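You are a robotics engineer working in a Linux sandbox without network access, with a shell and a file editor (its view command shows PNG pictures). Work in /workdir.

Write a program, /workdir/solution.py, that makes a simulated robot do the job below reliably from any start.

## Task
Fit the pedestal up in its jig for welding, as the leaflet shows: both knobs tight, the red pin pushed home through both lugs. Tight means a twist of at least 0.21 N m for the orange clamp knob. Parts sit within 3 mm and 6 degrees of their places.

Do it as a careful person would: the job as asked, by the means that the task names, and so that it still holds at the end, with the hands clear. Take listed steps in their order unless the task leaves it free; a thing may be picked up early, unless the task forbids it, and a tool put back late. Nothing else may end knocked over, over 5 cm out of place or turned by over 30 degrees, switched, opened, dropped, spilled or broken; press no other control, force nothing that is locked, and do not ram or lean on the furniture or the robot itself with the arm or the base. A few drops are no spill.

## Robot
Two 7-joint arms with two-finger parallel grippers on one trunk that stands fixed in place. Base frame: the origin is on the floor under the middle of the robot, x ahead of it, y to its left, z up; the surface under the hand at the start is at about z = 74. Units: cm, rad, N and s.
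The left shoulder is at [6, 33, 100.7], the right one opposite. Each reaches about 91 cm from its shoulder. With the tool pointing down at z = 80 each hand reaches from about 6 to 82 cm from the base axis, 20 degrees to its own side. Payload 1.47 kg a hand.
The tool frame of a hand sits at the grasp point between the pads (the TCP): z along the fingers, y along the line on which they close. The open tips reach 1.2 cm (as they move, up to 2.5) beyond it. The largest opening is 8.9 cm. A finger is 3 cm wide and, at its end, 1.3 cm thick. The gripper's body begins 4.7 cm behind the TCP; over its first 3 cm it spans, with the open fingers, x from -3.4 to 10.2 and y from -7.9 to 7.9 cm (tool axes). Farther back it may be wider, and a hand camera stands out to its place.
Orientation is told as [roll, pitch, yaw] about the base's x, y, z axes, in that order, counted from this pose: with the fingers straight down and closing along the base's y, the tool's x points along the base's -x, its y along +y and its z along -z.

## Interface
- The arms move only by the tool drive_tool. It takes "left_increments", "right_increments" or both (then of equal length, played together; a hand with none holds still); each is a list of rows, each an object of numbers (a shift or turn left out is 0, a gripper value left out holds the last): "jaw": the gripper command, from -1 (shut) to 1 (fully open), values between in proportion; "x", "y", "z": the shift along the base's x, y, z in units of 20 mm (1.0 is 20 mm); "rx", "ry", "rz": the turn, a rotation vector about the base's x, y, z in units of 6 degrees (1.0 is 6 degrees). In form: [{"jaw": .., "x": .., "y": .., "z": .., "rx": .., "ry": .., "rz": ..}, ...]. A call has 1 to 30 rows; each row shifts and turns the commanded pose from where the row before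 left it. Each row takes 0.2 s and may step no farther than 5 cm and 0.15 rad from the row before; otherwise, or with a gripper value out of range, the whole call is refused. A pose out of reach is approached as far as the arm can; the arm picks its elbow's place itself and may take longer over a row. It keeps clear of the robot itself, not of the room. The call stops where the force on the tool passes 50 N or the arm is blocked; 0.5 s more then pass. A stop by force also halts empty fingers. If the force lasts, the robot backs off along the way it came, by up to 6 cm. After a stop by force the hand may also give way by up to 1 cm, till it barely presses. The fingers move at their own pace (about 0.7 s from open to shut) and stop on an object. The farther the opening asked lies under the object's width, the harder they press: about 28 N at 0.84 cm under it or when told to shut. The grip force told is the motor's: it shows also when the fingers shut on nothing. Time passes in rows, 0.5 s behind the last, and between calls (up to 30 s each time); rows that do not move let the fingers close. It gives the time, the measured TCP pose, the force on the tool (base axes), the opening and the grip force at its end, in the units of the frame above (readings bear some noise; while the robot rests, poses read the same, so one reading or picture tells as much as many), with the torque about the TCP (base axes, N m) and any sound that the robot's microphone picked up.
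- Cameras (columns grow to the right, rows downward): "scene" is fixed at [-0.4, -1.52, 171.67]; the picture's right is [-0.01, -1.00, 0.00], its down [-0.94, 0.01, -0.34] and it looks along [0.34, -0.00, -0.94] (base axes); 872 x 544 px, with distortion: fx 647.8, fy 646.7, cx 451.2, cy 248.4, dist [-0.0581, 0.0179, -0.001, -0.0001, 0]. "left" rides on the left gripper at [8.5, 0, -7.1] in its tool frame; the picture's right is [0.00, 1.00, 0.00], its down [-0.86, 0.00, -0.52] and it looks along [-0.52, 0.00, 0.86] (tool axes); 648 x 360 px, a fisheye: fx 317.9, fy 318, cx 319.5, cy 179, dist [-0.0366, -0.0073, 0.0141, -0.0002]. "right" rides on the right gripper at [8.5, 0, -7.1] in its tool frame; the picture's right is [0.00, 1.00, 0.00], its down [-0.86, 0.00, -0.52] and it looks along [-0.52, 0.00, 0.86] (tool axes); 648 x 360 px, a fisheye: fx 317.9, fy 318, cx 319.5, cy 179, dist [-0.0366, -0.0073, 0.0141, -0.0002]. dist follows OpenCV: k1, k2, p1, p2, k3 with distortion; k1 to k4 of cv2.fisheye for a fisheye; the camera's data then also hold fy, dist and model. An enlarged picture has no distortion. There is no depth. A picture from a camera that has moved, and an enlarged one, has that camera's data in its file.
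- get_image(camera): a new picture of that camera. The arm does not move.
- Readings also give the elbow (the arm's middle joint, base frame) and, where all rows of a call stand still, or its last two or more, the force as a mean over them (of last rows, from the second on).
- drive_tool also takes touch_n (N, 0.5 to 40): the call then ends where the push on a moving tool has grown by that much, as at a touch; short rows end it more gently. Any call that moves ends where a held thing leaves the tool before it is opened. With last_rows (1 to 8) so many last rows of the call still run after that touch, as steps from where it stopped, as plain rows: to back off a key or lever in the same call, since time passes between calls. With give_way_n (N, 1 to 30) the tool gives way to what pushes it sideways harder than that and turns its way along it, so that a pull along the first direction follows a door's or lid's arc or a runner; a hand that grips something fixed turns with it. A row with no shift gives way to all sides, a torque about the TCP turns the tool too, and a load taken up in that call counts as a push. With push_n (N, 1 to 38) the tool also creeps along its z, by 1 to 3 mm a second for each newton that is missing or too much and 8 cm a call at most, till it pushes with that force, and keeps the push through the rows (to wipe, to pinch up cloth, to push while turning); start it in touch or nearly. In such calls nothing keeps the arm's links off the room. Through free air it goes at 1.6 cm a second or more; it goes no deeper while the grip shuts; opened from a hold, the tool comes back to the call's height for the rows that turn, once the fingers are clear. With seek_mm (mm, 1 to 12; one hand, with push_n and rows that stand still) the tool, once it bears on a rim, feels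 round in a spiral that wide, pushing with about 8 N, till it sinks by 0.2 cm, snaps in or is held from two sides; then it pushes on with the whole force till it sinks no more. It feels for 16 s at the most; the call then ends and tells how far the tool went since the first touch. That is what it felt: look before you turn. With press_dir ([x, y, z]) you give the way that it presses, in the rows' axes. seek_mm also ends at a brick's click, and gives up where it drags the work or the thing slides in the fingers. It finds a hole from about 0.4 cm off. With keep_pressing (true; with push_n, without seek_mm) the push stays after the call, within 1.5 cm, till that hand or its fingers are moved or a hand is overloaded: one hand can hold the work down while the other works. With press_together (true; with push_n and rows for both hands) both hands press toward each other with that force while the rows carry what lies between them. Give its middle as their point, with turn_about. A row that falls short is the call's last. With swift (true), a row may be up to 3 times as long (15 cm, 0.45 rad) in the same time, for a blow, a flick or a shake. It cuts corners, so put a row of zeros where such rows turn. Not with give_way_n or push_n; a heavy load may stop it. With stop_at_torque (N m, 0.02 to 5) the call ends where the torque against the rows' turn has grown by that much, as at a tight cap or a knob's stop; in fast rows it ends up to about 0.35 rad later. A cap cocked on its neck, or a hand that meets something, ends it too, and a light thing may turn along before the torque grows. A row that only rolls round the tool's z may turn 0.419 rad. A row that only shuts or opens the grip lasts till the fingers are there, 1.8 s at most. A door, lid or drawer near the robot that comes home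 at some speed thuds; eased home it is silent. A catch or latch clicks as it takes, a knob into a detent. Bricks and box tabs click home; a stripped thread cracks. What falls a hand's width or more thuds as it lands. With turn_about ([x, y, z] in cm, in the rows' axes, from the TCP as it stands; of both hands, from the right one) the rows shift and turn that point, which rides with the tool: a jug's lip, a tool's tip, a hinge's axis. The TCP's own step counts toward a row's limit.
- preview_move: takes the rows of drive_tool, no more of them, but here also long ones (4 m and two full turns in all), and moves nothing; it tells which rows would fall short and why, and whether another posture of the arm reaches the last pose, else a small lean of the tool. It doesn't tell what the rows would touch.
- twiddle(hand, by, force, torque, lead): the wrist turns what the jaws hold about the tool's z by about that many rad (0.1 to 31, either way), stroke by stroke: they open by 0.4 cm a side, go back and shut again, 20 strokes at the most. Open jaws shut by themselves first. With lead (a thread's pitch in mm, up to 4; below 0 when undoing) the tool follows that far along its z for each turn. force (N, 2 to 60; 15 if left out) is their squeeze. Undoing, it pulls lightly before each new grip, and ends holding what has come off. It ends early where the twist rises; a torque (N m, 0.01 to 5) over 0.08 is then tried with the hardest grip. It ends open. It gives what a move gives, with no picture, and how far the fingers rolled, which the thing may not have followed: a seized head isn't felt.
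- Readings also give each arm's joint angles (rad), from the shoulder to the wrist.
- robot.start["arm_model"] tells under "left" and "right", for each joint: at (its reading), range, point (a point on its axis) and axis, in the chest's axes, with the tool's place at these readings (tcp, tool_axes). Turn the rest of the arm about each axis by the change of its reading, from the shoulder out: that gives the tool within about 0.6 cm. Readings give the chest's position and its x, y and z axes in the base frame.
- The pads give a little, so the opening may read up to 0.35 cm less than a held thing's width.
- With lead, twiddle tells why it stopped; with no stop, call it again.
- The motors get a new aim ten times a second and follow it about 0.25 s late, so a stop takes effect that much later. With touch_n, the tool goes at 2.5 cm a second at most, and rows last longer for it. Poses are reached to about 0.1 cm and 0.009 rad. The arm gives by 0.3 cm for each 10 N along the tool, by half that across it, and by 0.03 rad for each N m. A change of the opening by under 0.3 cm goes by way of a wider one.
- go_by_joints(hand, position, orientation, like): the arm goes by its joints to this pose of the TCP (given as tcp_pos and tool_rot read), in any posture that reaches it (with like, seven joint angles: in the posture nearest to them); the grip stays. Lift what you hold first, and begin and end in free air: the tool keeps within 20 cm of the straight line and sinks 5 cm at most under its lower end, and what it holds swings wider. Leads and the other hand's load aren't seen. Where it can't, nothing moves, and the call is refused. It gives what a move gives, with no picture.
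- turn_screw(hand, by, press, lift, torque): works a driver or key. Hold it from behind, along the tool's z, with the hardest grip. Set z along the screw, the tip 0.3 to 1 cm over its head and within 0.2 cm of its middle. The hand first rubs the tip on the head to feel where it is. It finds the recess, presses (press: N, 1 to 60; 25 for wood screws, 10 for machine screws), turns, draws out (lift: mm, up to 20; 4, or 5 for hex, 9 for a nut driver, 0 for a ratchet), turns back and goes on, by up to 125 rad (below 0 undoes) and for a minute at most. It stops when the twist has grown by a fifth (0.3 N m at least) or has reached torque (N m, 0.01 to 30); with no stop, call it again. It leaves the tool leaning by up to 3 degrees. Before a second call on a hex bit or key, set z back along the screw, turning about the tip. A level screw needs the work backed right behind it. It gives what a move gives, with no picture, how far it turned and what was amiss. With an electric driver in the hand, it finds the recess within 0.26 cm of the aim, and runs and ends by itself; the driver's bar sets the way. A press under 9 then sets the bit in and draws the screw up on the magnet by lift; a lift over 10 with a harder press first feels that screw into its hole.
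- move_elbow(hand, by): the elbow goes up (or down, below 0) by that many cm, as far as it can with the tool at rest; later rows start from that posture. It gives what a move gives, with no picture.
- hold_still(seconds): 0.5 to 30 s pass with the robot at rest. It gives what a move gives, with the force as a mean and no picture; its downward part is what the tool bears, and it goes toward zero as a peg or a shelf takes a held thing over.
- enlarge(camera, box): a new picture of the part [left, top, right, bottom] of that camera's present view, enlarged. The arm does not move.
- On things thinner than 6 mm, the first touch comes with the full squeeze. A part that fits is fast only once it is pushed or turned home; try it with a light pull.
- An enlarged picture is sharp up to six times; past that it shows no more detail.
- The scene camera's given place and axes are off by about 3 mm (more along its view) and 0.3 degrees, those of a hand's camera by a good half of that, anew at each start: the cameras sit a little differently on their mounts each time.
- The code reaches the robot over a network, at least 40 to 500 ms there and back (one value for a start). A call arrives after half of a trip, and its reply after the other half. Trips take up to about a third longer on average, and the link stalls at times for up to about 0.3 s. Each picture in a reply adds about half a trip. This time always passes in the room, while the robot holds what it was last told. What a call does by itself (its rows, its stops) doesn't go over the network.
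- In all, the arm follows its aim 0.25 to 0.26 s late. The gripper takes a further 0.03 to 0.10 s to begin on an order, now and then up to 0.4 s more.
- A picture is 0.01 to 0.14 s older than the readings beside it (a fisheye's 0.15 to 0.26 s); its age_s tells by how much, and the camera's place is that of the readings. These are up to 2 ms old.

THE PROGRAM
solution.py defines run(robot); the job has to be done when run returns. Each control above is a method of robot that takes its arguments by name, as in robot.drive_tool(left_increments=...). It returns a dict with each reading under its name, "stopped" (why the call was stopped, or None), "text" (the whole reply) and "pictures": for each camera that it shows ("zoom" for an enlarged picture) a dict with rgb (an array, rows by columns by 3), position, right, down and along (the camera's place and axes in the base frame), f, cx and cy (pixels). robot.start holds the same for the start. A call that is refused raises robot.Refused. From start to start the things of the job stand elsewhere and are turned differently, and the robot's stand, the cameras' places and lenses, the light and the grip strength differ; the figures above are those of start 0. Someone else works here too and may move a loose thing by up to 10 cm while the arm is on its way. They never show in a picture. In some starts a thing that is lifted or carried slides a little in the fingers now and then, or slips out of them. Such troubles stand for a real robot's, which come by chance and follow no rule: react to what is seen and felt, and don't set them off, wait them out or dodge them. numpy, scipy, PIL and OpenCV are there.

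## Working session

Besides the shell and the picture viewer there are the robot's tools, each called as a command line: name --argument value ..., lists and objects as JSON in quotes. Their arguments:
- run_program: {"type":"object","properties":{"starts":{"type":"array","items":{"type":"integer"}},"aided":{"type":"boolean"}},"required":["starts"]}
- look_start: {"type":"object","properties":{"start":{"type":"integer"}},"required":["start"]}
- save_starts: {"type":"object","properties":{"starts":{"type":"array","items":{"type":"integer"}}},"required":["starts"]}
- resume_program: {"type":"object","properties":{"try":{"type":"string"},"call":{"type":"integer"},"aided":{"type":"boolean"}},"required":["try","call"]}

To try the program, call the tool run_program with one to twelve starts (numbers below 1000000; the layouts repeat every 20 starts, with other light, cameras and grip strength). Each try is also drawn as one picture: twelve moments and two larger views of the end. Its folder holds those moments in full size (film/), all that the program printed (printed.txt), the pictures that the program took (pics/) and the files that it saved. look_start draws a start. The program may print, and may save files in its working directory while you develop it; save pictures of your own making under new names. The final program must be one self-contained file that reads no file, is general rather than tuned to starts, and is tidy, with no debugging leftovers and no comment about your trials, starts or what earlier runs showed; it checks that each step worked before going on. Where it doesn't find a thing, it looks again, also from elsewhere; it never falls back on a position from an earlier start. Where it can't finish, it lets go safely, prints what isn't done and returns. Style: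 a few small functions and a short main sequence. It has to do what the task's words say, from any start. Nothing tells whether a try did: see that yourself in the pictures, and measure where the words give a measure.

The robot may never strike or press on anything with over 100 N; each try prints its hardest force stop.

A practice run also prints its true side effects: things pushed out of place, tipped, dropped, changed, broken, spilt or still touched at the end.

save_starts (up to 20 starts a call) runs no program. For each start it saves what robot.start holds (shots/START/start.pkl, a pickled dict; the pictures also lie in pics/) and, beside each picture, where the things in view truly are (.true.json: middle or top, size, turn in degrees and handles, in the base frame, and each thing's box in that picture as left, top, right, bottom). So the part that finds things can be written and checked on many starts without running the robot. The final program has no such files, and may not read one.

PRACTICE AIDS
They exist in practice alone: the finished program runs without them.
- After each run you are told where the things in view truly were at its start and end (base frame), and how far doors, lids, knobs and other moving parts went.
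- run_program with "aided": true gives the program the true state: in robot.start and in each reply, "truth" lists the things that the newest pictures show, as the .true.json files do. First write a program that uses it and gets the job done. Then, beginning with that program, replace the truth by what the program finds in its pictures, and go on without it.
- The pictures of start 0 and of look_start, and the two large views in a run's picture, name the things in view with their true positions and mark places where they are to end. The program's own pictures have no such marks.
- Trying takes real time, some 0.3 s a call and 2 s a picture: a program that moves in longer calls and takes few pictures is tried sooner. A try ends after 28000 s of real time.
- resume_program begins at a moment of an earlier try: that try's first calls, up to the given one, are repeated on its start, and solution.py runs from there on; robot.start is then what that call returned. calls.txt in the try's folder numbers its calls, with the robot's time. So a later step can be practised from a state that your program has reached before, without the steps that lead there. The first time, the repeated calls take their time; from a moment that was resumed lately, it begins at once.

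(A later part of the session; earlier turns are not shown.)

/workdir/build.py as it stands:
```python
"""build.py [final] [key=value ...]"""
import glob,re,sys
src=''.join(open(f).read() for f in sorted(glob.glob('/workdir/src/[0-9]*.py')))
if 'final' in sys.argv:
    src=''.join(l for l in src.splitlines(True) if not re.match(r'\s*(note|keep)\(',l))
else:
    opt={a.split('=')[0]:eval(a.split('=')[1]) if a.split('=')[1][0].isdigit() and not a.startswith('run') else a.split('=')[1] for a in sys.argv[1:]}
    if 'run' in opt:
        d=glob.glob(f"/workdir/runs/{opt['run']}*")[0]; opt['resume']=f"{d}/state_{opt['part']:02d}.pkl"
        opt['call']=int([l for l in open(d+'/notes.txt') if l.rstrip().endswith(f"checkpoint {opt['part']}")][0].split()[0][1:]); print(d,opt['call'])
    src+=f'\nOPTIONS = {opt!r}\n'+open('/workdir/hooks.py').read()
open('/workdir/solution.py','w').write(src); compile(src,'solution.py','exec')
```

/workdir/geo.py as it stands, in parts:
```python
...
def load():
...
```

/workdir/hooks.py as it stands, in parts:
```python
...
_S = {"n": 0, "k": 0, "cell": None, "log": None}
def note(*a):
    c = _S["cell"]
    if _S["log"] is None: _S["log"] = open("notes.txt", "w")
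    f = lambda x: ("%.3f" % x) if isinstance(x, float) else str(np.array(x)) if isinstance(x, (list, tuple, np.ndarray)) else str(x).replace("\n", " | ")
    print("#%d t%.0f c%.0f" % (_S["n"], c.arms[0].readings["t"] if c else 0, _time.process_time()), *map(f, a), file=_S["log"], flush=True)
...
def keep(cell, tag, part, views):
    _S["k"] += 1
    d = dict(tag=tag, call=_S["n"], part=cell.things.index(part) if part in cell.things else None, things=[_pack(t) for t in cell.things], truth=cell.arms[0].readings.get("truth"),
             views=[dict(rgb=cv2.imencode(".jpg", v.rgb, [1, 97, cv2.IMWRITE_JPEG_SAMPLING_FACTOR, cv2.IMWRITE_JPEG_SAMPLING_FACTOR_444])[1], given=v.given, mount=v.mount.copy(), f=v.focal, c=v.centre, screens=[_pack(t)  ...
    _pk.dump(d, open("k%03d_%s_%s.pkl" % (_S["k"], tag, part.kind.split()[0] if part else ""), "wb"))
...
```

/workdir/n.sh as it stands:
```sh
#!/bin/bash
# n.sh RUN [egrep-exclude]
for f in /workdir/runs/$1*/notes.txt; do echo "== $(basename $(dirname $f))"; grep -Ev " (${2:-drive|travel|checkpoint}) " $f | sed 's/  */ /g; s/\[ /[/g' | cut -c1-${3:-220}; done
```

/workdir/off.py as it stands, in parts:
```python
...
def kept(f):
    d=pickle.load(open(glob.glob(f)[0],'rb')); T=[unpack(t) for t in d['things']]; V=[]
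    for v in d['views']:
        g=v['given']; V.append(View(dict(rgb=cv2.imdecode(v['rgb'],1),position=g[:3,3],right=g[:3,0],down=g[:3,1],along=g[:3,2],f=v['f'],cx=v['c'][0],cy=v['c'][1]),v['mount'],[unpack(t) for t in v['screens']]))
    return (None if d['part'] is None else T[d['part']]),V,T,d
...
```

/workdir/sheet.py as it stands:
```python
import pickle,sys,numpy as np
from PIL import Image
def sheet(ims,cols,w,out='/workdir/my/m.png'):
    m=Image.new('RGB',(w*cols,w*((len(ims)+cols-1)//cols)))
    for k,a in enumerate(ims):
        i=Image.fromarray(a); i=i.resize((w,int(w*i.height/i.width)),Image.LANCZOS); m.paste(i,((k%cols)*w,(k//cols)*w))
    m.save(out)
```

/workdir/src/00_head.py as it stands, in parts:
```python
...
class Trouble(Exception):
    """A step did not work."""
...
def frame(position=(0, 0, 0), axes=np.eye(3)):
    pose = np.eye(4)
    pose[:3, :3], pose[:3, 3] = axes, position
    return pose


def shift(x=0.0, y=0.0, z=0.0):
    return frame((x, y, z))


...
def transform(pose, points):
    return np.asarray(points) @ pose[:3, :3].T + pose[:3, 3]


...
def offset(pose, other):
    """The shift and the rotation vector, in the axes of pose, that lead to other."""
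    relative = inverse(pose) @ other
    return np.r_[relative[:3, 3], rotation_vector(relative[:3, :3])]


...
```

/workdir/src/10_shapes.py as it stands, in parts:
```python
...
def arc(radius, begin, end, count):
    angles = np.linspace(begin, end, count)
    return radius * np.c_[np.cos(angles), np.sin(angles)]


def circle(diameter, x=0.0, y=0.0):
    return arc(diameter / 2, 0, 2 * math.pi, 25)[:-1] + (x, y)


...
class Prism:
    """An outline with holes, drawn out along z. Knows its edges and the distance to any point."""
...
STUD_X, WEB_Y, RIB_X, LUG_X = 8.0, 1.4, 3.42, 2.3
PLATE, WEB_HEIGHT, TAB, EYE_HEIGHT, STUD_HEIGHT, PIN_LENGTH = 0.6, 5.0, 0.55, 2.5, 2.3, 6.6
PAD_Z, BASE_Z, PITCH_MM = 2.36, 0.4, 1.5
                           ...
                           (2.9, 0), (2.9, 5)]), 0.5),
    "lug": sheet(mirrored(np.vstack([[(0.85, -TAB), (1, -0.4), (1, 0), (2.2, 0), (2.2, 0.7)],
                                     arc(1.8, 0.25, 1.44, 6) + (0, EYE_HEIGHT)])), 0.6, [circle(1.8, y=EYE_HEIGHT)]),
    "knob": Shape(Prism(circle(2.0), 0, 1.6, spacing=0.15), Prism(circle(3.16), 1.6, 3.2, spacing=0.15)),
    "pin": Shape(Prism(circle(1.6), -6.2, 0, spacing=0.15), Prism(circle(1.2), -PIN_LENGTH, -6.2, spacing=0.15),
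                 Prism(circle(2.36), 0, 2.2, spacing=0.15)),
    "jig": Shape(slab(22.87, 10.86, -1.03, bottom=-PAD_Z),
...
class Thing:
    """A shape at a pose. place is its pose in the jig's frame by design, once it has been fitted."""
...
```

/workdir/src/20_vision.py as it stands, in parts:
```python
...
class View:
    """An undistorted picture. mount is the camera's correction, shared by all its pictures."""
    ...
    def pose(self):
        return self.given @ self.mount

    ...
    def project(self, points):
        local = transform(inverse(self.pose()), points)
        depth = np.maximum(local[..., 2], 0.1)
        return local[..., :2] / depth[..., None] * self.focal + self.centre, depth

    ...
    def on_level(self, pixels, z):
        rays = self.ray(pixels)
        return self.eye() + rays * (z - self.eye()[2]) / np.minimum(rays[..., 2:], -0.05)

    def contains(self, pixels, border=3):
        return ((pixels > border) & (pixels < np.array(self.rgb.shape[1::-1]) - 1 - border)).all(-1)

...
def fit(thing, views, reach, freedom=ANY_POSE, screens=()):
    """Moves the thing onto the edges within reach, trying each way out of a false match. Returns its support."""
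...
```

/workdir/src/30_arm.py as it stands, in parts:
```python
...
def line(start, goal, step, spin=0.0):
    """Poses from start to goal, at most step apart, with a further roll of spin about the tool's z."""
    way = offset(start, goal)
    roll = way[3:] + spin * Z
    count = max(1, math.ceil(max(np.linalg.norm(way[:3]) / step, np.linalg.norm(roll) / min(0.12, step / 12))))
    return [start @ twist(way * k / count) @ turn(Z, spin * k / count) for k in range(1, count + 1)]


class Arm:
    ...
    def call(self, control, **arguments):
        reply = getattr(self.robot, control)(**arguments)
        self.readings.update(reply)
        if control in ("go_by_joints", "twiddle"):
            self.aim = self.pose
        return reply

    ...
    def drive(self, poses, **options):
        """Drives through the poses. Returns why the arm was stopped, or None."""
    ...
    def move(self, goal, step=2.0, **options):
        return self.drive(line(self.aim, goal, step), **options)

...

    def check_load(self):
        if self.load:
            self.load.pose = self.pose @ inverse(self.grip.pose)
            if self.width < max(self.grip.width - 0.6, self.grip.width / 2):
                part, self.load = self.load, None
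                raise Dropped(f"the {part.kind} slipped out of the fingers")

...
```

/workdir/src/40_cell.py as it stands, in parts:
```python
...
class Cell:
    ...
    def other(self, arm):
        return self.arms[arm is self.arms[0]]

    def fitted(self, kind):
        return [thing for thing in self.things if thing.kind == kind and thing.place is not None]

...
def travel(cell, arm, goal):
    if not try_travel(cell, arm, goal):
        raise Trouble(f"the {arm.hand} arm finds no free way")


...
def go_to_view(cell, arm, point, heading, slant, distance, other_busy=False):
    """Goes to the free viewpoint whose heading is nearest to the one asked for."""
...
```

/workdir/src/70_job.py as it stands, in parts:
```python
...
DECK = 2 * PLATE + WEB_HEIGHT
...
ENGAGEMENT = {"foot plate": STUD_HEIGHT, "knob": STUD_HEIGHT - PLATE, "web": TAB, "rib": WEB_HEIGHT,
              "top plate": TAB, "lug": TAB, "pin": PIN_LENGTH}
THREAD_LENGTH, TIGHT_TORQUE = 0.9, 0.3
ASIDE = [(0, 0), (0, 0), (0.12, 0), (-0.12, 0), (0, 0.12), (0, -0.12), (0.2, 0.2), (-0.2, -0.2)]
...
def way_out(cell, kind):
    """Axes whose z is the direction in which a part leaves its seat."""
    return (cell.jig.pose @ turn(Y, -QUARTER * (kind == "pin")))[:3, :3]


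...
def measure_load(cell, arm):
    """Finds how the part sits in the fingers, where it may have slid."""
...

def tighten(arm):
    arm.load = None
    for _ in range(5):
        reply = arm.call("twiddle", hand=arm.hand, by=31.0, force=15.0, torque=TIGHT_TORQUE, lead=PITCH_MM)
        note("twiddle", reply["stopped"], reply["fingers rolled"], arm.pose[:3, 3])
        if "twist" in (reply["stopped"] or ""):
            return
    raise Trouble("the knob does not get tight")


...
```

View /workdir/my/m.png

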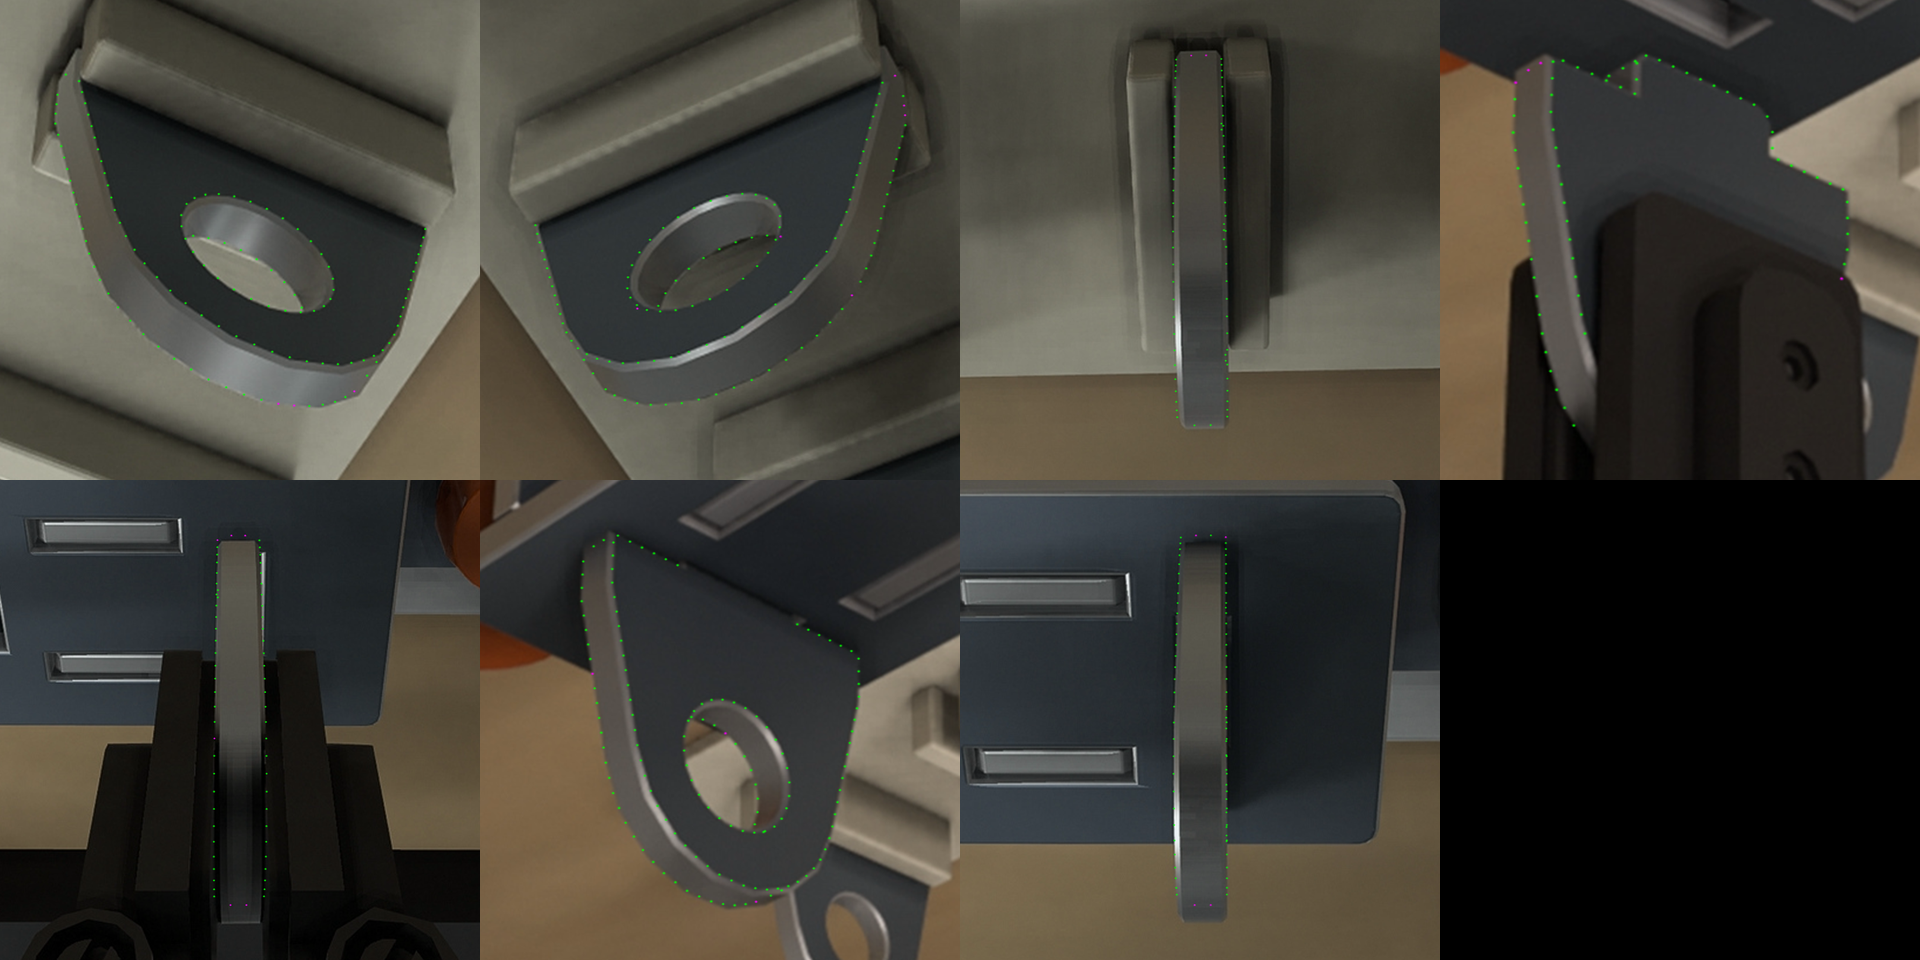

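```bash
cd /workdir && python3 - <<'E'
s=open('src/10_shapes.py').read()
s=s.replace("0.6, 5.0, 0.55, 2.5, 2.3, 6.6","0.6, 5.0, 0.55, 2.55, 2.3, 6.35")
s=s.replace("(2.2, 0), (2.2, 0.7)],\n                                     arc(1.8, 0.25","(2.16, 0), (2.16, 0.7)],\n                                     arc(1.66, 0.25")
s=s.replace('Prism(circle(1.6), -6.2, 0, spacing=0.15), Prism(circle(1.2), -PIN_LENGTH, -6.2, spacing=0.15),\n                 Prism(circle(2.36), 0, 2.2, spacing=0.15))','Prism(circle(1.58), -6.1, 0, spacing=0.15), Prism(circle(1.15), -PIN_LENGTH, -6.1, spacing=0.15),\n                 Prism(circle(2.36), 0, 2.3, spacing=0.15))')
open('src/10_shapes.py','w').write(s)
s=open('build.py').read()
s=s.replace("+open('/workdir/hooks.py').read()","+open('/workdir/hooks.py').read()+(open('/workdir/'+opt['exp']).read() if 'exp' in opt else '')")
open('build.py','w').write(s)
E
cat > e_pin.py <<'E'
def insert(cell, arm, seat):
    axes = way_out(cell, "pin"); lugs = cell.fitted("lug"); obs = cell.other(arm)
    travel(cell, arm, frame(axes @ (0, 0, PIN_LENGTH + 1.2)) @ seat @ arm.grip.pose)
    measure_load(cell, arm)
    mid = transform(cell.jig.pose, (0, 0, DECK + 2))
    go_to_view(cell, obs, mid, -0.5, 1.0, 30.0, True)
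    def look(tag):
        V = [cell.look(a, mid + (0, -1.5, 0), 6.5) for a in (obs, arm)]
        out = []
        for l in lugs:
            t = Thing("lug", l.pose); q = fit(t, V, .3, (.2, .3, .2, .3, .05, .05), [x for x in cell.things if x is not l]); out += [offset(l.pose, t.pose)[[0, 1, 3]].round(2), round(q, 2)]
        note(tag, *out); keep(cell, "exp", arm.load, V)
    look("before")
    for up in (0.0, 0.15):
        for out in np.arange(PIN_LENGTH + 0.3, -0.2, -0.6):
            goal = frame(axes @ (up, 0, out)) @ seat @ arm.grip.pose
            P = line(arm.aim, goal, 0.15); stopped = arm.drive(P + P[-1:] * 4, touch_n=12)
            tip = transform(arm.load.pose, (0, 0, -out)) - seat[:3, 3]
            note("step", up, out, "err at lug1", (tip @ axes).round(2), "F", np.array(arm.readings["right_force"]) @ axes, stopped and stopped[:60])
            if round(out * 10) % 12 < 6 or stopped: look("   ")
            if stopped: break
        for out in np.arange(out + 0.6, PIN_LENGTH + 1.3, 0.6):
            goal = frame(axes @ (up, 0, out)) @ seat @ arm.grip.pose
            P = line(arm.aim, goal, 0.15); stopped = arm.drive(P + P[-1:] * 4, touch_n=12)
            note("back", out, np.array(arm.readings["right_force"]) @ axes, stopped and stopped[:20])
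        look("out")
    raise Trouble("done")
E
python3 build.py run=016 part=10 exp=e_pin.py
```

```text
/workdir/runs/016_start2 424
```

resume_program --try "016_start2" --call 424

```text
start 2: the program ran to its end; ended at 1144 s after 135 calls; force stops 0; side effects: pd pin is still touched; picture: runs/017_start2/film.png
truly, at the start (base frame, cm): long foot plate middle [39.6, 5.6, 75.3], turned -15.0 degrees; short top plate middle [27.2, -6.8, 74.3], turned -86.0 degrees; long web middle [52.5, 8.0, 77.5], turned -90.0 degrees; cross rib middle [52.5, -13.5, 76.9], turned -90.0 degrees; eye lug middle [52.5, -24.0, 76.8], turned -90.0 degrees; long web middle [52.5, -4.0, 77.5], turned -90.0 degrees; cross rib middle [52.5, -18.5, 76.9], turned -90.0 degrees; eye lug middle [52.5, -29.0, 76.8], turned -90.0 degrees; red gauge pin middle [40.4, -37.0, 76.4], turned 0.0 degrees; orange clamp knob middle [21.9, -22.6, 75.6], turned 101.0 degrees; orange clamp knob middle [31.4, -42.1, 75.6], turned 156.0 degrees; pedestal leaflet middle [71.3, -8.3, 87.3], turned -93.0 degrees
truly, at the end (base frame, cm): long foot plate middle [37.0, -13.0, 76.7], turned 90.0 degrees; short top plate middle [37.0, -14.9, 82.9], turned -90.0 degrees; long web middle [35.6, -14.8, 80.1], turned -91.0 degrees; cross rib middle [37.1, -11.4, 80.2], turned -90.0 degrees; eye lug middle [37.1, -20.4, 85.4], turned -90.0 degrees; long web middle [38.4, -14.8, 80.1], turned -90.0 degrees; cross rib middle [37.0, -18.2, 79.9], turned -90.0 degrees; eye lug middle [37.0, -12.8, 85.2], turned -90.0 degrees; red gauge pin middle [37.1, -22.0, 86.1], turned -2.0 degrees; orange clamp knob middle [37.0, -21.0, 78.6], turned -129.0 degrees; orange clamp knob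 middle [37.0, -5.0, 78.6], turned -136.0 degrees; pedestal leaflet middle [71.3, -8.3, 87.3], turned -93.0 degrees
p
    return _fit_part(cell, *a)
  File "solution.py", line 1045, in fit_part
    insert(cell, arm, seating(cell, arm, part, arm.grip, seat))
    ~~~~~~^^^^^^^^^^^^^^^^^^^^^^^^^^^^^^^^^^^^^^^^^^^^^^^^^^^^^
  File "solution.py", line 1166, in insert
    raise Trouble("done")
<run_path>.Trouble: done
```

```bash
cd /workdir && ./n.sh 017 "preview|drive|travel" 150 | cut -d' ' -f4- | head -90
```

```text
checkpoint 10
located pin [40.351 -36.91 76.351] 0.710
over pin [40.354 -36.914 76.349] 0.676
grasp right 0.000 [-0.041 0.002 -1.568]
down [-0.118 -0.07 -0.041 -0.001 -0.002 -0.002] None
shut 2.290 [-0.149 0.068 -0.087 -0.004 0. 0.003]
in hand pin [0.074 -0.039 0.001 -0.003 -0.006 -0.004] 0.697
before [-0.04 -0.1 -0.01] 0.790 [0. -0.05 0. ] 0.880
step 0.000 6.650 err at lug1 [-0.07 -0.07 0.01] F [-2.6 -0.502 -0.799] None
step 0.000 6.050 err at lug1 [-0.05 0.01 0. ] F [-1.1 -0.197 1.101] None
[-0.07 -0.12 -0. ] 0.870 [0.03 -0.03 0. ] 0.870
step 0.000 5.450 err at lug1 [0.02 0.02 -0.01] F [-1.6 0.601 0.499] None
step 0.000 4.850 err at lug1 [0.01 -0.04 -0.02] F [-0.2 0.399 -0.301] None
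[-0.09 -0.08 -0.01] 0.660 [0.05 0.03 0.02] 0.800
step 0.000 4.250 err at lug1 [0.06 -0.01 -0.03] F [0.2 0.499 -0.401] None
step 0.000 3.650 err at lug1 [0.06 -0.05 -0.04] F [-0.4 0.001 0.5 ] None
[-0.09 -0.02 0.09] 0.670 [-0. -0.1 -0. ] 0.710
step 0.000 3.050 err at lug1 [0.04 0.03 0.02] F [1.1 1.001 0.598] None
step 0.000 2.450 err at lug1 [0.04 -0. -0.08] F [0.4 -0.001 -0.5 ] None
[-0.04 -0.02 0.07] 0.630 [-0.12 -0.13 0. ] 0.850
step 0.000 1.850 err at lug1 [0.05 -0.04 0.05] F [0. 0.602 0.999] None
step 0.000 1.250 err at lug1 [0.06 -0.09 0.02] F [0.9 1.002 0.698] None
[-0.04 0.05 0.09] 0.680 [-0.17 -0.11 0.05] 0.820
step 0.000 0.650 err at lug1 [0.07 0.06 -0.03] F [-0.6 -0.998 1.002] None
step 0.000 0.050 err at lug1 [0.06 0.01 0.03] F [0. -0.199 0.6 ] None
[0.02 0.04 0.08] 0.700 [-0.07 -0.07 0.01] 0.720
back 0.650 [-1.4 0.3 0.199] None
back 1.250 [-0.3 -0.297 1.101] None
back 1.850 [2.2 -0.402 -0.899] None
back 2.450 [-0.1 0.501 0.599] None
back 3.050 [-0.5 -0.302 -0.699] None
back 3.650 [-0.6 -0.097 1.1 ] None
back 4.250 [2.2 0.199 -0.401] None
back 4.850 [-0.4 0.601 0.599] None
back 5.450 [-0.2 -0.8 -0.098] None
back 6.050 [-2.2 -0.097 1.2 ] None
back 6.650 [-1.2 0.002 0.9 ] None
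back 7.250 [-1.7 0.4 0.199] None
out [-0.13 -0.11 -0. ] 0.850 [-0.01 -0.02 0. ] 0.880
step 0.150 6.650 err at lug1 [0.22 -0.06 0.02] F [-2.2 -0.401 -0.299] None
step 0.150 6.050 err at lug1 [0.23 -0.04 0.04] F [-2.6 -0.302 -0.699] None
[-0.1 -0.11 0.02] 0.840 [0.03 0.02 0. ] 0.890
step 0.150 5.450 err at lug1 [0.12 0.04 -0.02] F [-4. -0.498 1.102] None
step 0.150 4.850 err at lug1 [0.15 -0.02 0.02] F [-2.9 -0.899 0.302] None
[-0.11 -0.04 0.07] 0.700 [-0.02 -0.02 0.02] 0.780
step 0.150 4.250 err at lug1 [0.16 -0.06 -0.02] F [-3.2 -0.4 0.001] None
step 0.150 3.650 err at lug1 [0.19 -0.08 0. ] F [-2.8 -0.399 0.501] None
[-0.34 -0.2 0.09] 0.420 [-0.04 -0.13 -0. ] 0.690
step 0.150 3.050 err at lug1 [0.18 -0.09 0.2 ] F [0.201 1.112 5.197] None
step 0.150 2.450 err at lug1 [0.34 -0.07 0.45] F [2.701 0.23 12.499] None
[-0.24 0.13 0.25] 0.770 [-0.19 -0.1 0.02] 0.690
step 0.150 1.850 err at lug1 [0.49 -0.12 0.36] F [8.002 1.238 15.996] None
step 0.150 1.250 err at lug1 [0.46 -0.1 0.17] F [7.702 -0.061 16.399] None
[-0.19 0.05 0.12] 0.300 [-0.04 -0.01 -0.06] 0.280
step 0.150 0.650 err at lug1 [0.34 -0.08 0.12] F [9.002 0.941 16.897] None
step 0.150 0.050 err at lug1 [0.41 -0.12 -0.11] F [10.401 0.429 11.998] None
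[0.4 -0.31 -0.05] 0.270 [-0.1 -0.01 0.1 ] 0.580
back 0.650 [6.9 0.299 -0.701] None
back 1.250 [3.7 0.298 -1.101] None
back 1.850 [0.399 0.186 -6.101] None
back 2.450 [-2.301 0.583 -7.001] None
back 3.050 [-1.6 -1.012 -4.997] None
back 3.650 [-0.4 0.694 -2.702] None
back 4.250 [-1.3 1.191 -3.603] None
back 4.850 [-2.001 0.688 -4.901] None
back 5.450 [-3.401 0.378 -9.101] None
back 6.050 [2.7 -0.501 -0.499] None
back 6.650 [0.6 0.096 -1.5 ] None
back 7.250 [2. 0.699 -0.402] None
out [-0.02 -0.04 -0.16] 0.140 [-0.01 0.05 0. ] 0.270
EXC Traceback (most recent call last): | File "solution.py", line 1137, in run | _run(robot); note("END") | ~~~~^^^^^^^ | File "solutio
```

```bash
cd /workdir && cat > e_pin.py <<'E'
import random
def mean_force(arm):
    r = arm.call("hold_still", seconds=1.0)
    if not _S.get("keys"): _S["keys"] = 1; note([k for k in r if "force" in k], r["text"][:900])
    k = [k for k in r if k.startswith(arm.hand) and "force" in k and "mean" in k] or [arm.hand + "_force"]
    return np.array(r[k[0]])
def insert(cell, arm, seat):
    axes = way_out(cell, "pin"); lugs = cell.fitted("lug"); obs = cell.other(arm)
    travel(cell, arm, frame(axes @ (0, 0, PIN_LENGTH + 1.2)) @ seat @ arm.grip.pose)
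    measure_load(cell, arm)
    mid = transform(cell.jig.pose, (0, 0, DECK + 2))
    go_to_view(cell, obs, mid, -0.5, 1.0, 30.0, True)
    def look(tag):
        V = [cell.look(a, mid + (0, -1.5, 0), 6.5) for a in (obs, arm)]
        out = []
        for l in lugs:
            t = Thing("lug", l.pose); q = fit(t, V, .3, (.2, .3, .2, .3, .05, .05), [x for x in cell.things if x is not l]); out += [offset(l.pose, t.pose)[[0, 1, 3]].round(2), round(q, 2)]
        note(tag, *out); keep(cell, "exp", arm.load, V)
    def state():
        out = (arm.load.pose - seat)[:3, 3] @ axes[:, 2]
        return out, (transform(arm.load.pose, (0, 0, -out)) - seat[:3, 3]) @ axes[:, :2]
    def slide(sign, end):
        for _ in range(30):
            out, err = state()
            force = mean_force(arm) @ axes - free
            note("step", round(out, 2), err.round(2), force.round(1))
            if sign * (out - end) > -0.06: return True
            inside = out < PIN_LENGTH - 0.7
            if abs(force[2]) > 3.5: step = -sign * 0.5
            else: step = sign * min(0.5, abs(out - end))
            aside = np.clip(0.025 * (force[:2] - (1.5 * inside, 0)), -0.06, 0.06)
            stopped = arm.move(frame(axes @ (*aside, step)) @ arm.aim, 0.125, touch_n=6)
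            if stopped: note(stopped[:200])
    for bias in ((0, 0), (0.12, 0.1), (-0.12, -0.1)):
        arm.move(frame(axes @ (*bias, PIN_LENGTH + 1.0)) @ seat @ arm.grip.pose, 0.3)
        arm.move(frame(axes @ (*bias, PIN_LENGTH + 0.3)) @ seat @ arm.grip.pose, 0.3)
        free = np.mean([mean_force(arm) for _ in range(3)], 0) @ axes; note("bias", bias, free)
        slide(-1, -0.15); look("home"); slide(1, 0.05); look("eased")
        slide(1, PIN_LENGTH + 0.5)
    raise Trouble("done")
E
python3 build.py run=016 part=10 exp=e_pin.py
```

```text
/workdir/runs/016_start2 424
```

resume_program --try "016_start2" --call 424

```text
start 2: the program ran to its end; ended at 1314 s after 249 calls; force stops 0; side effects: pd pin is still touched; picture: runs/018_start2/film.png
truly, at the start (base frame, cm): long foot plate middle [39.6, 5.6, 75.3], turned -15.0 degrees; short top plate middle [27.2, -6.8, 74.3], turned -86.0 degrees; long web middle [52.5, 8.0, 77.5], turned -90.0 degrees; cross rib middle [52.5, -13.5, 76.9], turned -90.0 degrees; eye lug middle [52.5, -24.0, 76.8], turned -90.0 degrees; long web middle [52.5, -4.0, 77.5], turned -90.0 degrees; cross rib middle [52.5, -18.5, 76.9], turned -90.0 degrees; eye lug middle [52.5, -29.0, 76.8], turned -90.0 degrees; red gauge pin middle [40.4, -37.0, 76.4], turned 0.0 degrees; orange clamp knob middle [21.9, -22.6, 75.6], turned 101.0 degrees; orange clamp knob middle [31.4, -42.1, 75.6], turned 156.0 degrees; pedestal leaflet middle [71.3, -8.3, 87.3], turned -93.0 degrees
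truly, at the end (base frame, cm): long foot plate middle [37.0, -13.0, 76.7], turned 90.0 degrees; short top plate middle [37.0, -13.0, 82.3], turned -90.0 degrees; long web middle [35.6, -13.0, 79.5], turned -90.0 degrees; cross rib middle [37.0, -9.6, 79.5], turned -90.0 degrees; eye lug middle [37.0, -15.3, 84.5], turned -90.0 degrees; long web middle [38.4, -13.0, 79.5], turned -90.0 degrees; cross rib middle [37.0, -16.4, 79.5], turned -90.0 degrees; eye lug middle [37.0, -10.6, 84.5], turned -90.0 degrees; red gauge pin middle [37.1, -20.5, 85.2], turned 2.0 degrees; orange clamp knob middle [37.0, -21.0, 78.6], turned -129.0 degrees; orange clamp knob middle [37.0, -5.0, 78.6], turned -136.0 degrees; pedestal leaflet middle [71.3, -8.3, 87.3], turned -93.0 degrees
p
    return _fit_part(cell, *a)
  File "solution.py", line 1045, in fit_part
    insert(cell, arm, seating(cell, arm, part, arm.grip, seat))
    ~~~~~~^^^^^^^^^^^^^^^^^^^^^^^^^^^^^^^^^^^^^^^^^^^^^^^^^^^^^
  File "solution.py", line 1179, in insert
    raise Trouble("done")
<run_path>.Trouble: done
```

```bash
cd /workdir && ./n.sh 018 "preview|drive|travel" 1100 | cut -d' ' -f4- | sed 's/step //' | tail -n +7 | head -130 | paste -sd';' | cut -c1-7000
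```

```text
shut 2.300 [-0.164 0.039 -0.206 -0.005 0.002 0.002];in hand pin [0.097 -0.035 -0.016 0.001 -0.008 -0.006] 0.703;['left_force' 'left_mean force' 'left_grasp_force' 'right_force' 'right_mean force' 'right_grasp_force'] t: 979.3 | left_tcp_pos: [24.29, -6.19, 98.58] | left_tool_rot: [0.0, -0.501, -0.499] | left_force: [-0.7, -0.5, -0.1] | left_mean force: [0.06, 0.02, 0.04] | left_ft_torque: [-0.02, 0.0, 0.03] | left_width: 8.87 | left_grasp_force: 0.1 | left_joint angles: [0.799, -0.415, 0.429, 2.512, -0.265, 0.648, -2.229] | left_elbow: [-0.63, 36.68, 129.31] | right_tcp_pos: [37.03, -24.08, 86.49] | right_tool_rot: [-0.002, 0.014, -1.567] | right_force: [-0.5, -0.7, -1.8] | right_mean force: [0.21, -0.08, -1.86] | right_ft_torque: [-0.06, -0.01, 0.01] | right_width: 2.3 | right_grasp_force: 20.7 | right_joint angles: [0.443, -0.351, -0.175, 2.705, -0.065, 0.78, -1.25] | right_elbow: [1.68, -35.96, 130.13] | chest position: [-0.0, 0.01, 100.71] | chest axes: [[1.0, 0.0, 0.0], [0.0, 1.0, 0.0], [0.0, 0.0, 1.0]];bias [0 0] [-1.823 -0.133 0.081];6.640 [-0.06 0.04] [-0.1 0.2 0.2];6.170 [-0.09 -0.04] [-0. 0.2 -0.1];5.650 [0.06 -0.03] [2.2 0.9 0.9];5.150 [0.04 0. ] [1.7 0.8 -0.1];4.580 [0.06 -0. ] [1.9 0.4 0.1];4.150 [0.04 0.02] [1.8 -0.1 0. ];3.590 [0.03 -0.05] [1.8 0.4 0.2];3.130 [0.04 -0.05] [2. 0.6 0.3];2.600 [0.05 -0.09] [1.7 0.5 0.1];2.060 [0.03 0.05] [2. 0.3 0.1];1.680 [0.04 -0.05] [1.8 0.8 -0.1];1.100 [0.03 -0.11] [1.6 0.6 0. ];0.650 [0.05 -0.03] [1.8 0.8 -0. ];0.150 [0.04 -0.02] [4.7 0.8 1.1];-0.130 [0.04 -0.02] [2.1 1. 0.2];home [-0.01 0.06 0.09] 0.730 [-0.09 -0.04 0.01] 0.690;-0.130 [0.04 -0.05] [1.9 0.7 0.1];0.000 [-0. 0.03] [0.4 0.1 0.1];eased [0.03 0.1 0. ] 0.810 [-0.06 -0.04 0.01] 0.700;-0.010 [-0. 0.02] [0.5 0.1 -0.2];0.530 [0. -0.05] [1.1 0.8 -0.1];0.990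 [0.02 -0.03] [1.6 0.6 -0.4];1.490 [0.03 0.02] [1.6 0.4 -0.2];2.000 [0.04 -0.02] [1.6 0.2 -0.4];2.530 [0.03 -0.03] [1.7 0.3 -0.2];3.020 [0.03 0.04] [1.7 -0.5 -0.4];3.460 [0.05 0.08] [1.8 -0.6 0. ];4.010 [0.04 0.03] [1.7 0.3 -0.4];4.500 [0.02 -0. ] [1.6 0.2 -0.3];4.970 [0.02 -0.02] [2. 0.6 -0.5];5.540 [-0.01 0. ] [0.1 0.3 -0.1];6.010 [0.01 -0.01] [1.1 -0. -0. ];6.450 [0.02 -0.01] [0. 0.2 0. ];6.930 [-0.04 0.03] [0.1 0. 0. ];bias [0.12 0.1 ] [-1.75 -0.007 -0.026];6.630 [0.12 0.04] [0.1 -0. 0. ];6.100 [0.15 0.09] [0.1 0.1 0.3];5.680 [0.14 0.08] [-0. 0.3 -0.1];5.100 [0.1 0.03] [-0.9 0.1 0.1];4.630 [0.07 -0. ] [-0. -0.1 0.4];4.210 [0.02 0.09] [0.1 -0. 0.1];3.620 [0.03 0.07] [1.1 -0.8 0.6];3.130 [0.01 0.04] [1.8 0. 0.4];2.610 [0.03 0.07] [1.8 -0.1 0.3];2.100 [0.03 0.02] [1.6 0.6 0.3];1.630 [0.04 0.04] [1.5 -0. 0.1];1.110 [0.06 0.09] [1.8 -0.2 0.5];0.580 [0.04 0.12] [1.7 -0.5 0.2];0.150 [0.05 0.13] [1.8 -0.5 0.4];-0.130 [0.04 0.05] [2.1 0.6 0.1];home [-0.01 0. 0.09] 0.740 [-0.03 -0.04 0.01] 0.710;-0.140 [0.05 0.04] [1.9 0.1 0.2];0.030 [-0. 0.06] [1.8 0.3 0. ];eased [0.08 0.11 -0. ] 0.790 [-0.03 -0.06 0.01] 0.670;0.020 [-0.02 0.04] [1.2 -0. -0.1];0.560 [0. 0.07] [2.1 0. -0.6];1.060 [0.03 0.1 ] [-0. -0.1 0. ];1.480 [0. 0.03] [1.7 0.1 -0.3];2.040 [0.03 -0.01] [4.4 0.1 -1. ];2.520 [0.04 0.04] [2.1 0. -0.3];2.970 [0.04 -0.01] [1.8 0.5 -0.3];3.440 [0.05 0.06] [1.7 -0.5 -0.1];4.010 [0.02 0.04] [1.6 -0.2 -0.3];4.520 [0.03 0.07] [1.7 -0.5 -0.1];4.980 [0.05 0.08] [1.9 -0.1 -0. ];5.540 [0.03 0.03] [1.6 0.3 -0.3];6.020 [0. 0.06] [1.2 -0.2 0.2];6.530 [0.02 0.13] [-0.1 -0.1 0.1];6.820 [0.02 0.06] [-0.1 0. 0. ];bias [-0.12 -0.1 ] [-1.713 -0.03 0.014];6.670 [-0.19 -0.09] [0. 0.1 -0.1];6.140 [-0.07 -0.09] [0. -0. 0.1];5.570 [0.02 -0.02] [1.5 0.6 0.4];5.130 [0.05 -0.09] [1.7 0.5 0.2];4.630 [0.05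 -0.04] [1.7 0.1 0.1];4.140 [0.05 -0.03] [1.7 0.3 0.1];3.610 [0.04 -0.05] [1.8 0.5 0.3];3.090 [0.05 -0.11] [2. 0.4 0.1];2.650 [0.05 -0.01] [2.5 0.3 0.1];2.140 [0.05 -0.1 ] [1.8 0.5 0.5];1.710 [0.03 -0.16] [4.4 0.4 1.1];1.150 [0.03 -0.06] [1.7 0.4 0.3];0.670 [0.04 -0.14] [1.9 0.2 0.3];0.140 [0.04 -0.12] [1.8 0.7 0.2];-0.160 [0.03 -0.13] [1.8 0.6 0.1];home [-0.07 0.09 0.1 ] 0.740 [-0.06 0.09 0. ] 0.630;-0.160 [0.04 -0.12] [1.8 0.3 0.2];-0.000 [-0.01 -0.04] [0.4 0.2 0. ];eased [-0.01 0.09 -0. ] 0.810 [-0.07 -0.05 0.01] 0.700;-0.000 [-0.01 -0.06] [0.5 -0.1 -0. ];0.450 [0.01 -0.09] [1.2 0.2 -0.2];1.040 [0. -0.07] [1.6 0.8 -0.2];1.500 [-0.01 -0.06] [0.2 0.4 0.1];1.990 [0.03 -0.14] [1.5 0.3 0.3];2.560 [0.04 -0.08] [2.2 0.5 -0.5];2.980 [0.02 -0.05] [1.6 0.3 -0.1];3.500 [0.04 -0.06] [1.6 0.4 -0.3];3.970 [0.01 -0.05] [1.7 0. -0.3];4.450 [0.02 -0.12] [1.7 0.6 -0.3];4.980 [0.03 -0.08] [1.6 0.4 -0.3];5.510 [0.01 -0.01] [1.4 -0.2 -0.2];6.010 [-0.03 0.03] [1.2 -0.7 0.2];6.500 [0.05 -0.06] [-0.1 -0. 0.1];6.930 [0.09 -0.04] [0. -0. 0.];EXC Traceback (most recent call last): | File "solution.py", line 1137, in run | _run(robot); note("END") | ~~~~^^^^^^^ | File "solution.py", line 1058, in run | fit_part(cell, kind, place) | ~~~~~~~~^^^^^^^^^^^^^^^^^^^ | File "solution.py", line 1135, in _fp | return _fit_part(cell, *a) | File "solution.py", line 1045, in fit_part | insert(cell, arm, seating(cell, arm, part, arm.grip, seat)) | ~~~~~~^^^^^^^^^^^^^^^^^^^^^^^^^^^^^^^^^^^^^^^^^^^^^^^^^^^^^ | File "solution.py", line 1179, in insert | raise Trouble("done") | <run_path>.Trouble: done | 
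```

```bash
cd /workdir && python3 - <<'E'
s=open('src/70_job.py').read()
a=s.index('def insert('); b=s.index('def tighten(')
s=s[:a]+'''def slide_pin(arm, seat, axes, unloaded, end):
    """Slides the pin in short steps till it stands out by end. False if it jams.

    It is steered to ride lightly on the floor of the eyes, so that it neither lifts nor cocks a lug.
    """
    way, jams = np.sign(end - (arm.load.pose - seat)[:3, 3] @ axes[:, 2]), 0
    for _ in range(30):
        out, force = (arm.load.pose - seat)[:3, 3] @ axes[:, 2], (arm.mean_force() - unloaded) @ axes
        note("pin", round(out, 2), force.round(1))
        if way * (out - end) > -0.06:
            return True
        jammed = abs(force[2]) > 3.5
        jams += jammed
        if jams > 2:
            break
        aside = np.clip(0.025 * (force[:2] - (1.5 * (out < PIN_LENGTH - 0.7), 0)), -0.06, 0.06)
        step = way * (-0.5 if jammed else min(0.5, abs(out - end)))
        arm.move(frame(axes @ (*aside, step)) @ arm.aim, 0.125, touch_n=6)
    return False


def push_pin(arm, seat, axes):
    """Pushes the pin home and eases off, which sets the first lug upright again; or draws it out if it jams."""
    unloaded = arm.mean_force()
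    if slide_pin(arm, seat, axes, unloaded, -0.17):
        return slide_pin(arm, seat, axes, unloaded, 0.04)
    if not slide_pin(arm, seat, axes, unloaded, PIN_LENGTH + 0.3):
        raise Trouble("the pin is stuck")
    return False


def lower(arm, tool):
    """Lowers the tool till its load bears on something. Whether it got down to the given pose."""
    stopped = arm.move(shift(z=-0.1) @ tool, 0.25, touch_n=8)
    note("lowered", (arm.pose - tool)[:3, 3], stopped and stopped[:30], arm.readings[arm.hand + "_force"], arm.readings[arm.hand + "_ft_torque"])
    return arm.pose[2, 3] - tool[2, 3] < 0.25


def insert(cell, arm, seat):
    """Feels the held part into its seat. Where it meets a rim it backs off, is measured anew and aimed aside."""
    kind, axes = arm.load.kind, way_out(cell, arm.load.kind)
    levels = ENGAGEMENT[kind] + 1.2, ENGAGEMENT[kind] + 0.3, THREAD_LENGTH * (kind == "knob")
    travel(cell, arm, frame(axes[:, 2] * levels[0]) @ seat @ arm.grip.pose)
    for aside in ASIDE:
        measure_load(cell, arm)
        over, near, end = (frame(axes @ (*aside, out)) @ seat @ arm.grip.pose for out in levels)
        arm.move(over, 0.7)
        arm.move(near, 0.5, touch_n=8)
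        if push_pin(arm, seat, axes) if kind == "pin" else lower(arm, end):
            return
        arm.move(over, 0.7)
    raise Trouble(f"the {kind} does not go into its place")


'''+s[b:]
open('src/70_job.py','w').write(s)
s=open('src/30_arm.py').read()
s=s.replace('''    def check_load(self):''','''    def mean_force(self):
        return np.array(self.call("hold_still", seconds=1.0)[self.hand + "_mean force"])

    def check_load(self):''')
open('src/30_arm.py','w').write(s)
s=open('src/20_vision.py').read()
s=s.replace('''    def contains(self''','''    def from_above(self, point, radius, scale):
        """The picture as this eye would see it looking straight down, with scale pixels to the cm at the point."""
        eye, size = self.eye(), round(2 * radius * scale)
        centre = size / 2 + scale * (eye - point)[:2] * (1, -1)
        columns, rows = np.meshgrid(*(np.arange(size) - centre[:, None]) / scale)
        pixels = self.project(np.dstack([eye[0] + columns, eye[1] - rows, np.full_like(rows, point[2])]))[0]
        rgb = cv2.remap(self.rgb, pixels.astype(np.float32), None, cv2.INTER_LINEAR)
        return View(dict(rgb=rgb, position=eye, right=X, down=-Y, along=-Z, f=scale * (eye - point)[2],
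                         cx=centre[0], cy=centre[1]), np.eye(4))

    def contains(self''')
open('src/20_vision.py','w').write(s)
E
python3 - <<'E'
from off import *
p,V,T,d=kept('runs/007*/k001*')
print([(v.rgb.shape,v.eye()) for v in V])
ims=[v.from_above(v.on_level(np.array(v.rgb.shape[1::-1])/2,75),32,8).rgb for v in V]
for s in (0,16):
    L=pickle.load(open(f'runs/005_start{s}/log.pkl','rb')); W=[View(l['pic'],np.eye(4)) for l in L if l['tag']=='survey']; print(len(W))
    ims+=[v.from_above(v.on_level(np.array(v.rgb.shape[1::-1])/2,75),32,8).rgb for v in W[:4]]
contact(ims,4,480)
E
```

```text
[((648, 648, 3), array([ 44.07,  33.23, 119.05])), ((648, 648, 3), array([ 43.88,  13.1 , 119.17])), ((648, 648, 3), array([ 44.12,  -8.79, 119.06])), ((648, 648, 3), array([ 43.82, -24.15, 116.54]))]
2
2
```

View /workdir/my/m.png

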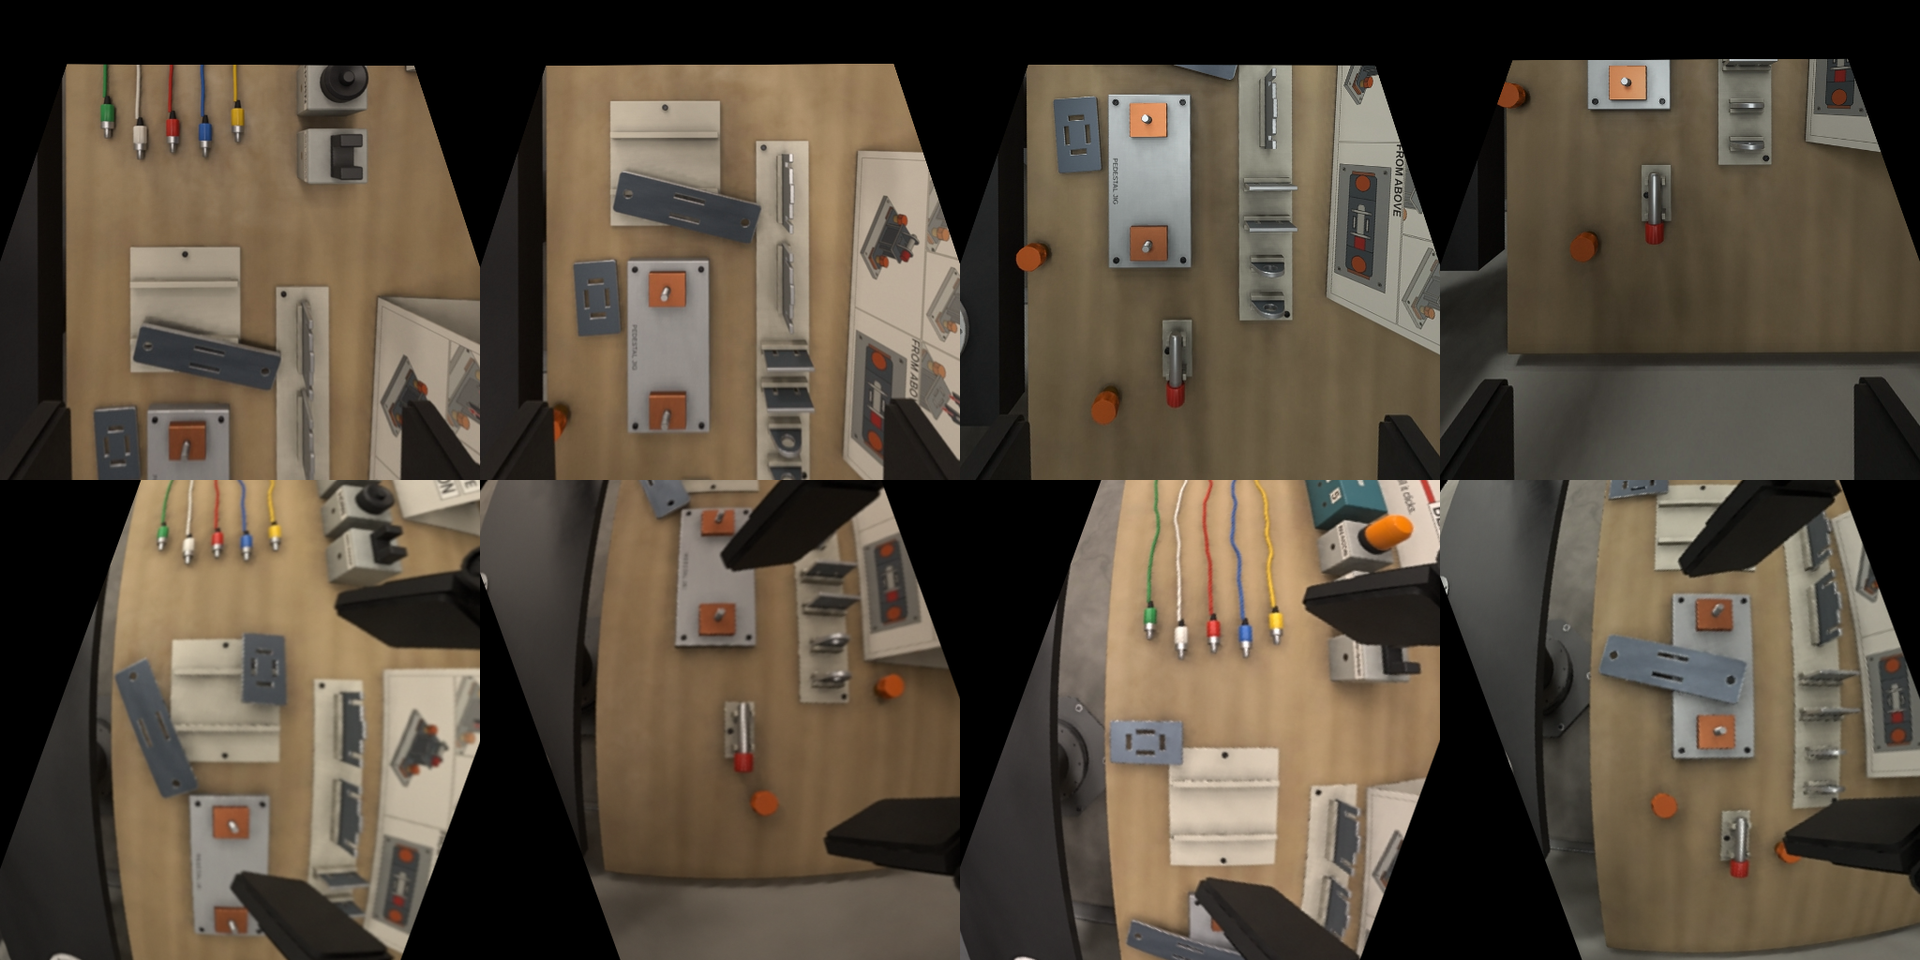

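```bash
cd /workdir && cat > t9.py <<'E'
from off import *
import json
R={}
for s in range(20):
    st=pickle.load(open(f'shots/{s}/start.pkl','rb'))
    for cam,p in st['pictures'].items():
        T=json.load(open(glob.glob(f'shots/{s}/pics/*{cam}*.true.json')[0]))['things']
        L=np.log(cv2.blur(p['rgb'].astype(np.float32),(3,3))+8); u=L[...,0]-L[...,2]; v=L[...,0]-L[...,1]
        m=(u>.25)&(u<.9)&(v<.4); R.setdefault('wood',[]).append((np.median(u[m]),np.median(v[m])))
        for t in T:
            l,tp,r,b=map(int,t['box']); U,W=u[max(tp,0):b,max(l,0):r].ravel(),v[max(tp,0):b,max(l,0):r].ravel()
            if U.size<150: continue
            n=t['name']
            if 'plate' in n or 'web' in n: k=np.argsort(U)[U.size//6]
            elif 'knob' in n: k=np.argsort(U)[-U.size//4]
            elif 'gauge' in n: k=np.argsort(W)[-U.size//14]
            elif 'leaflet' in n and cam=='scene': k=np.argsort(U)[U.size//2]
            else: continue
            R.setdefault(n,[]).append((U[k],W[k]))
for n,a in R.items(): print(n,len(a),np.percentile(a,[0,10,50,90,100],axis=0).T.round(2).tolist())
E
python3 t9.py
```

```text
Traceback (most recent call last):
  File "/workdir/t9.py", line 11, in <module>
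    l,tp,r,b=map(int,t['box']); U,W=u[max(tp,0):b,max(l,0):r].ravel(),v[max(tp,0):b,max(l,0):r].ravel()
                     ~^^^^^^^
KeyError: 'box'
```

```bash
cd /workdir && sed -i "s/        for t in T:/        for t in [t for t in T if 'box' in t]:/" t9.py && python3 t9.py
```

```text
wood 60 [[0.27, 0.33, 0.42, 0.5, 0.54], [0.07, 0.11, 0.15, 0.19, 0.23]]
long foot plate 60 [[-0.34, -0.24, -0.13, 0.01, 0.32], [-0.17, -0.1, -0.06, -0.0, 0.11]]
short top plate 58 [[-0.29, -0.24, -0.12, -0.02, 0.28], [-0.14, -0.11, -0.07, -0.01, 0.13]]
long web 118 [[-0.21, -0.16, -0.04, 0.04, 0.21], [-0.12, -0.09, -0.04, 0.01, 0.1]]
red gauge pin 59 [[0.06, 0.95, 1.16, 1.36, 1.44], [0.06, 0.79, 1.0, 1.14, 1.17]]
orange clamp knob 114 [[0.03, 0.62, 1.41, 1.59, 1.85], [-0.02, 0.32, 0.67, 0.74, 0.8]]
pedestal leaflet 13 [[-0.05, -0.01, 0.09, 0.16, 0.16], [-0.05, -0.03, 0.02, 0.06, 0.08]]
```

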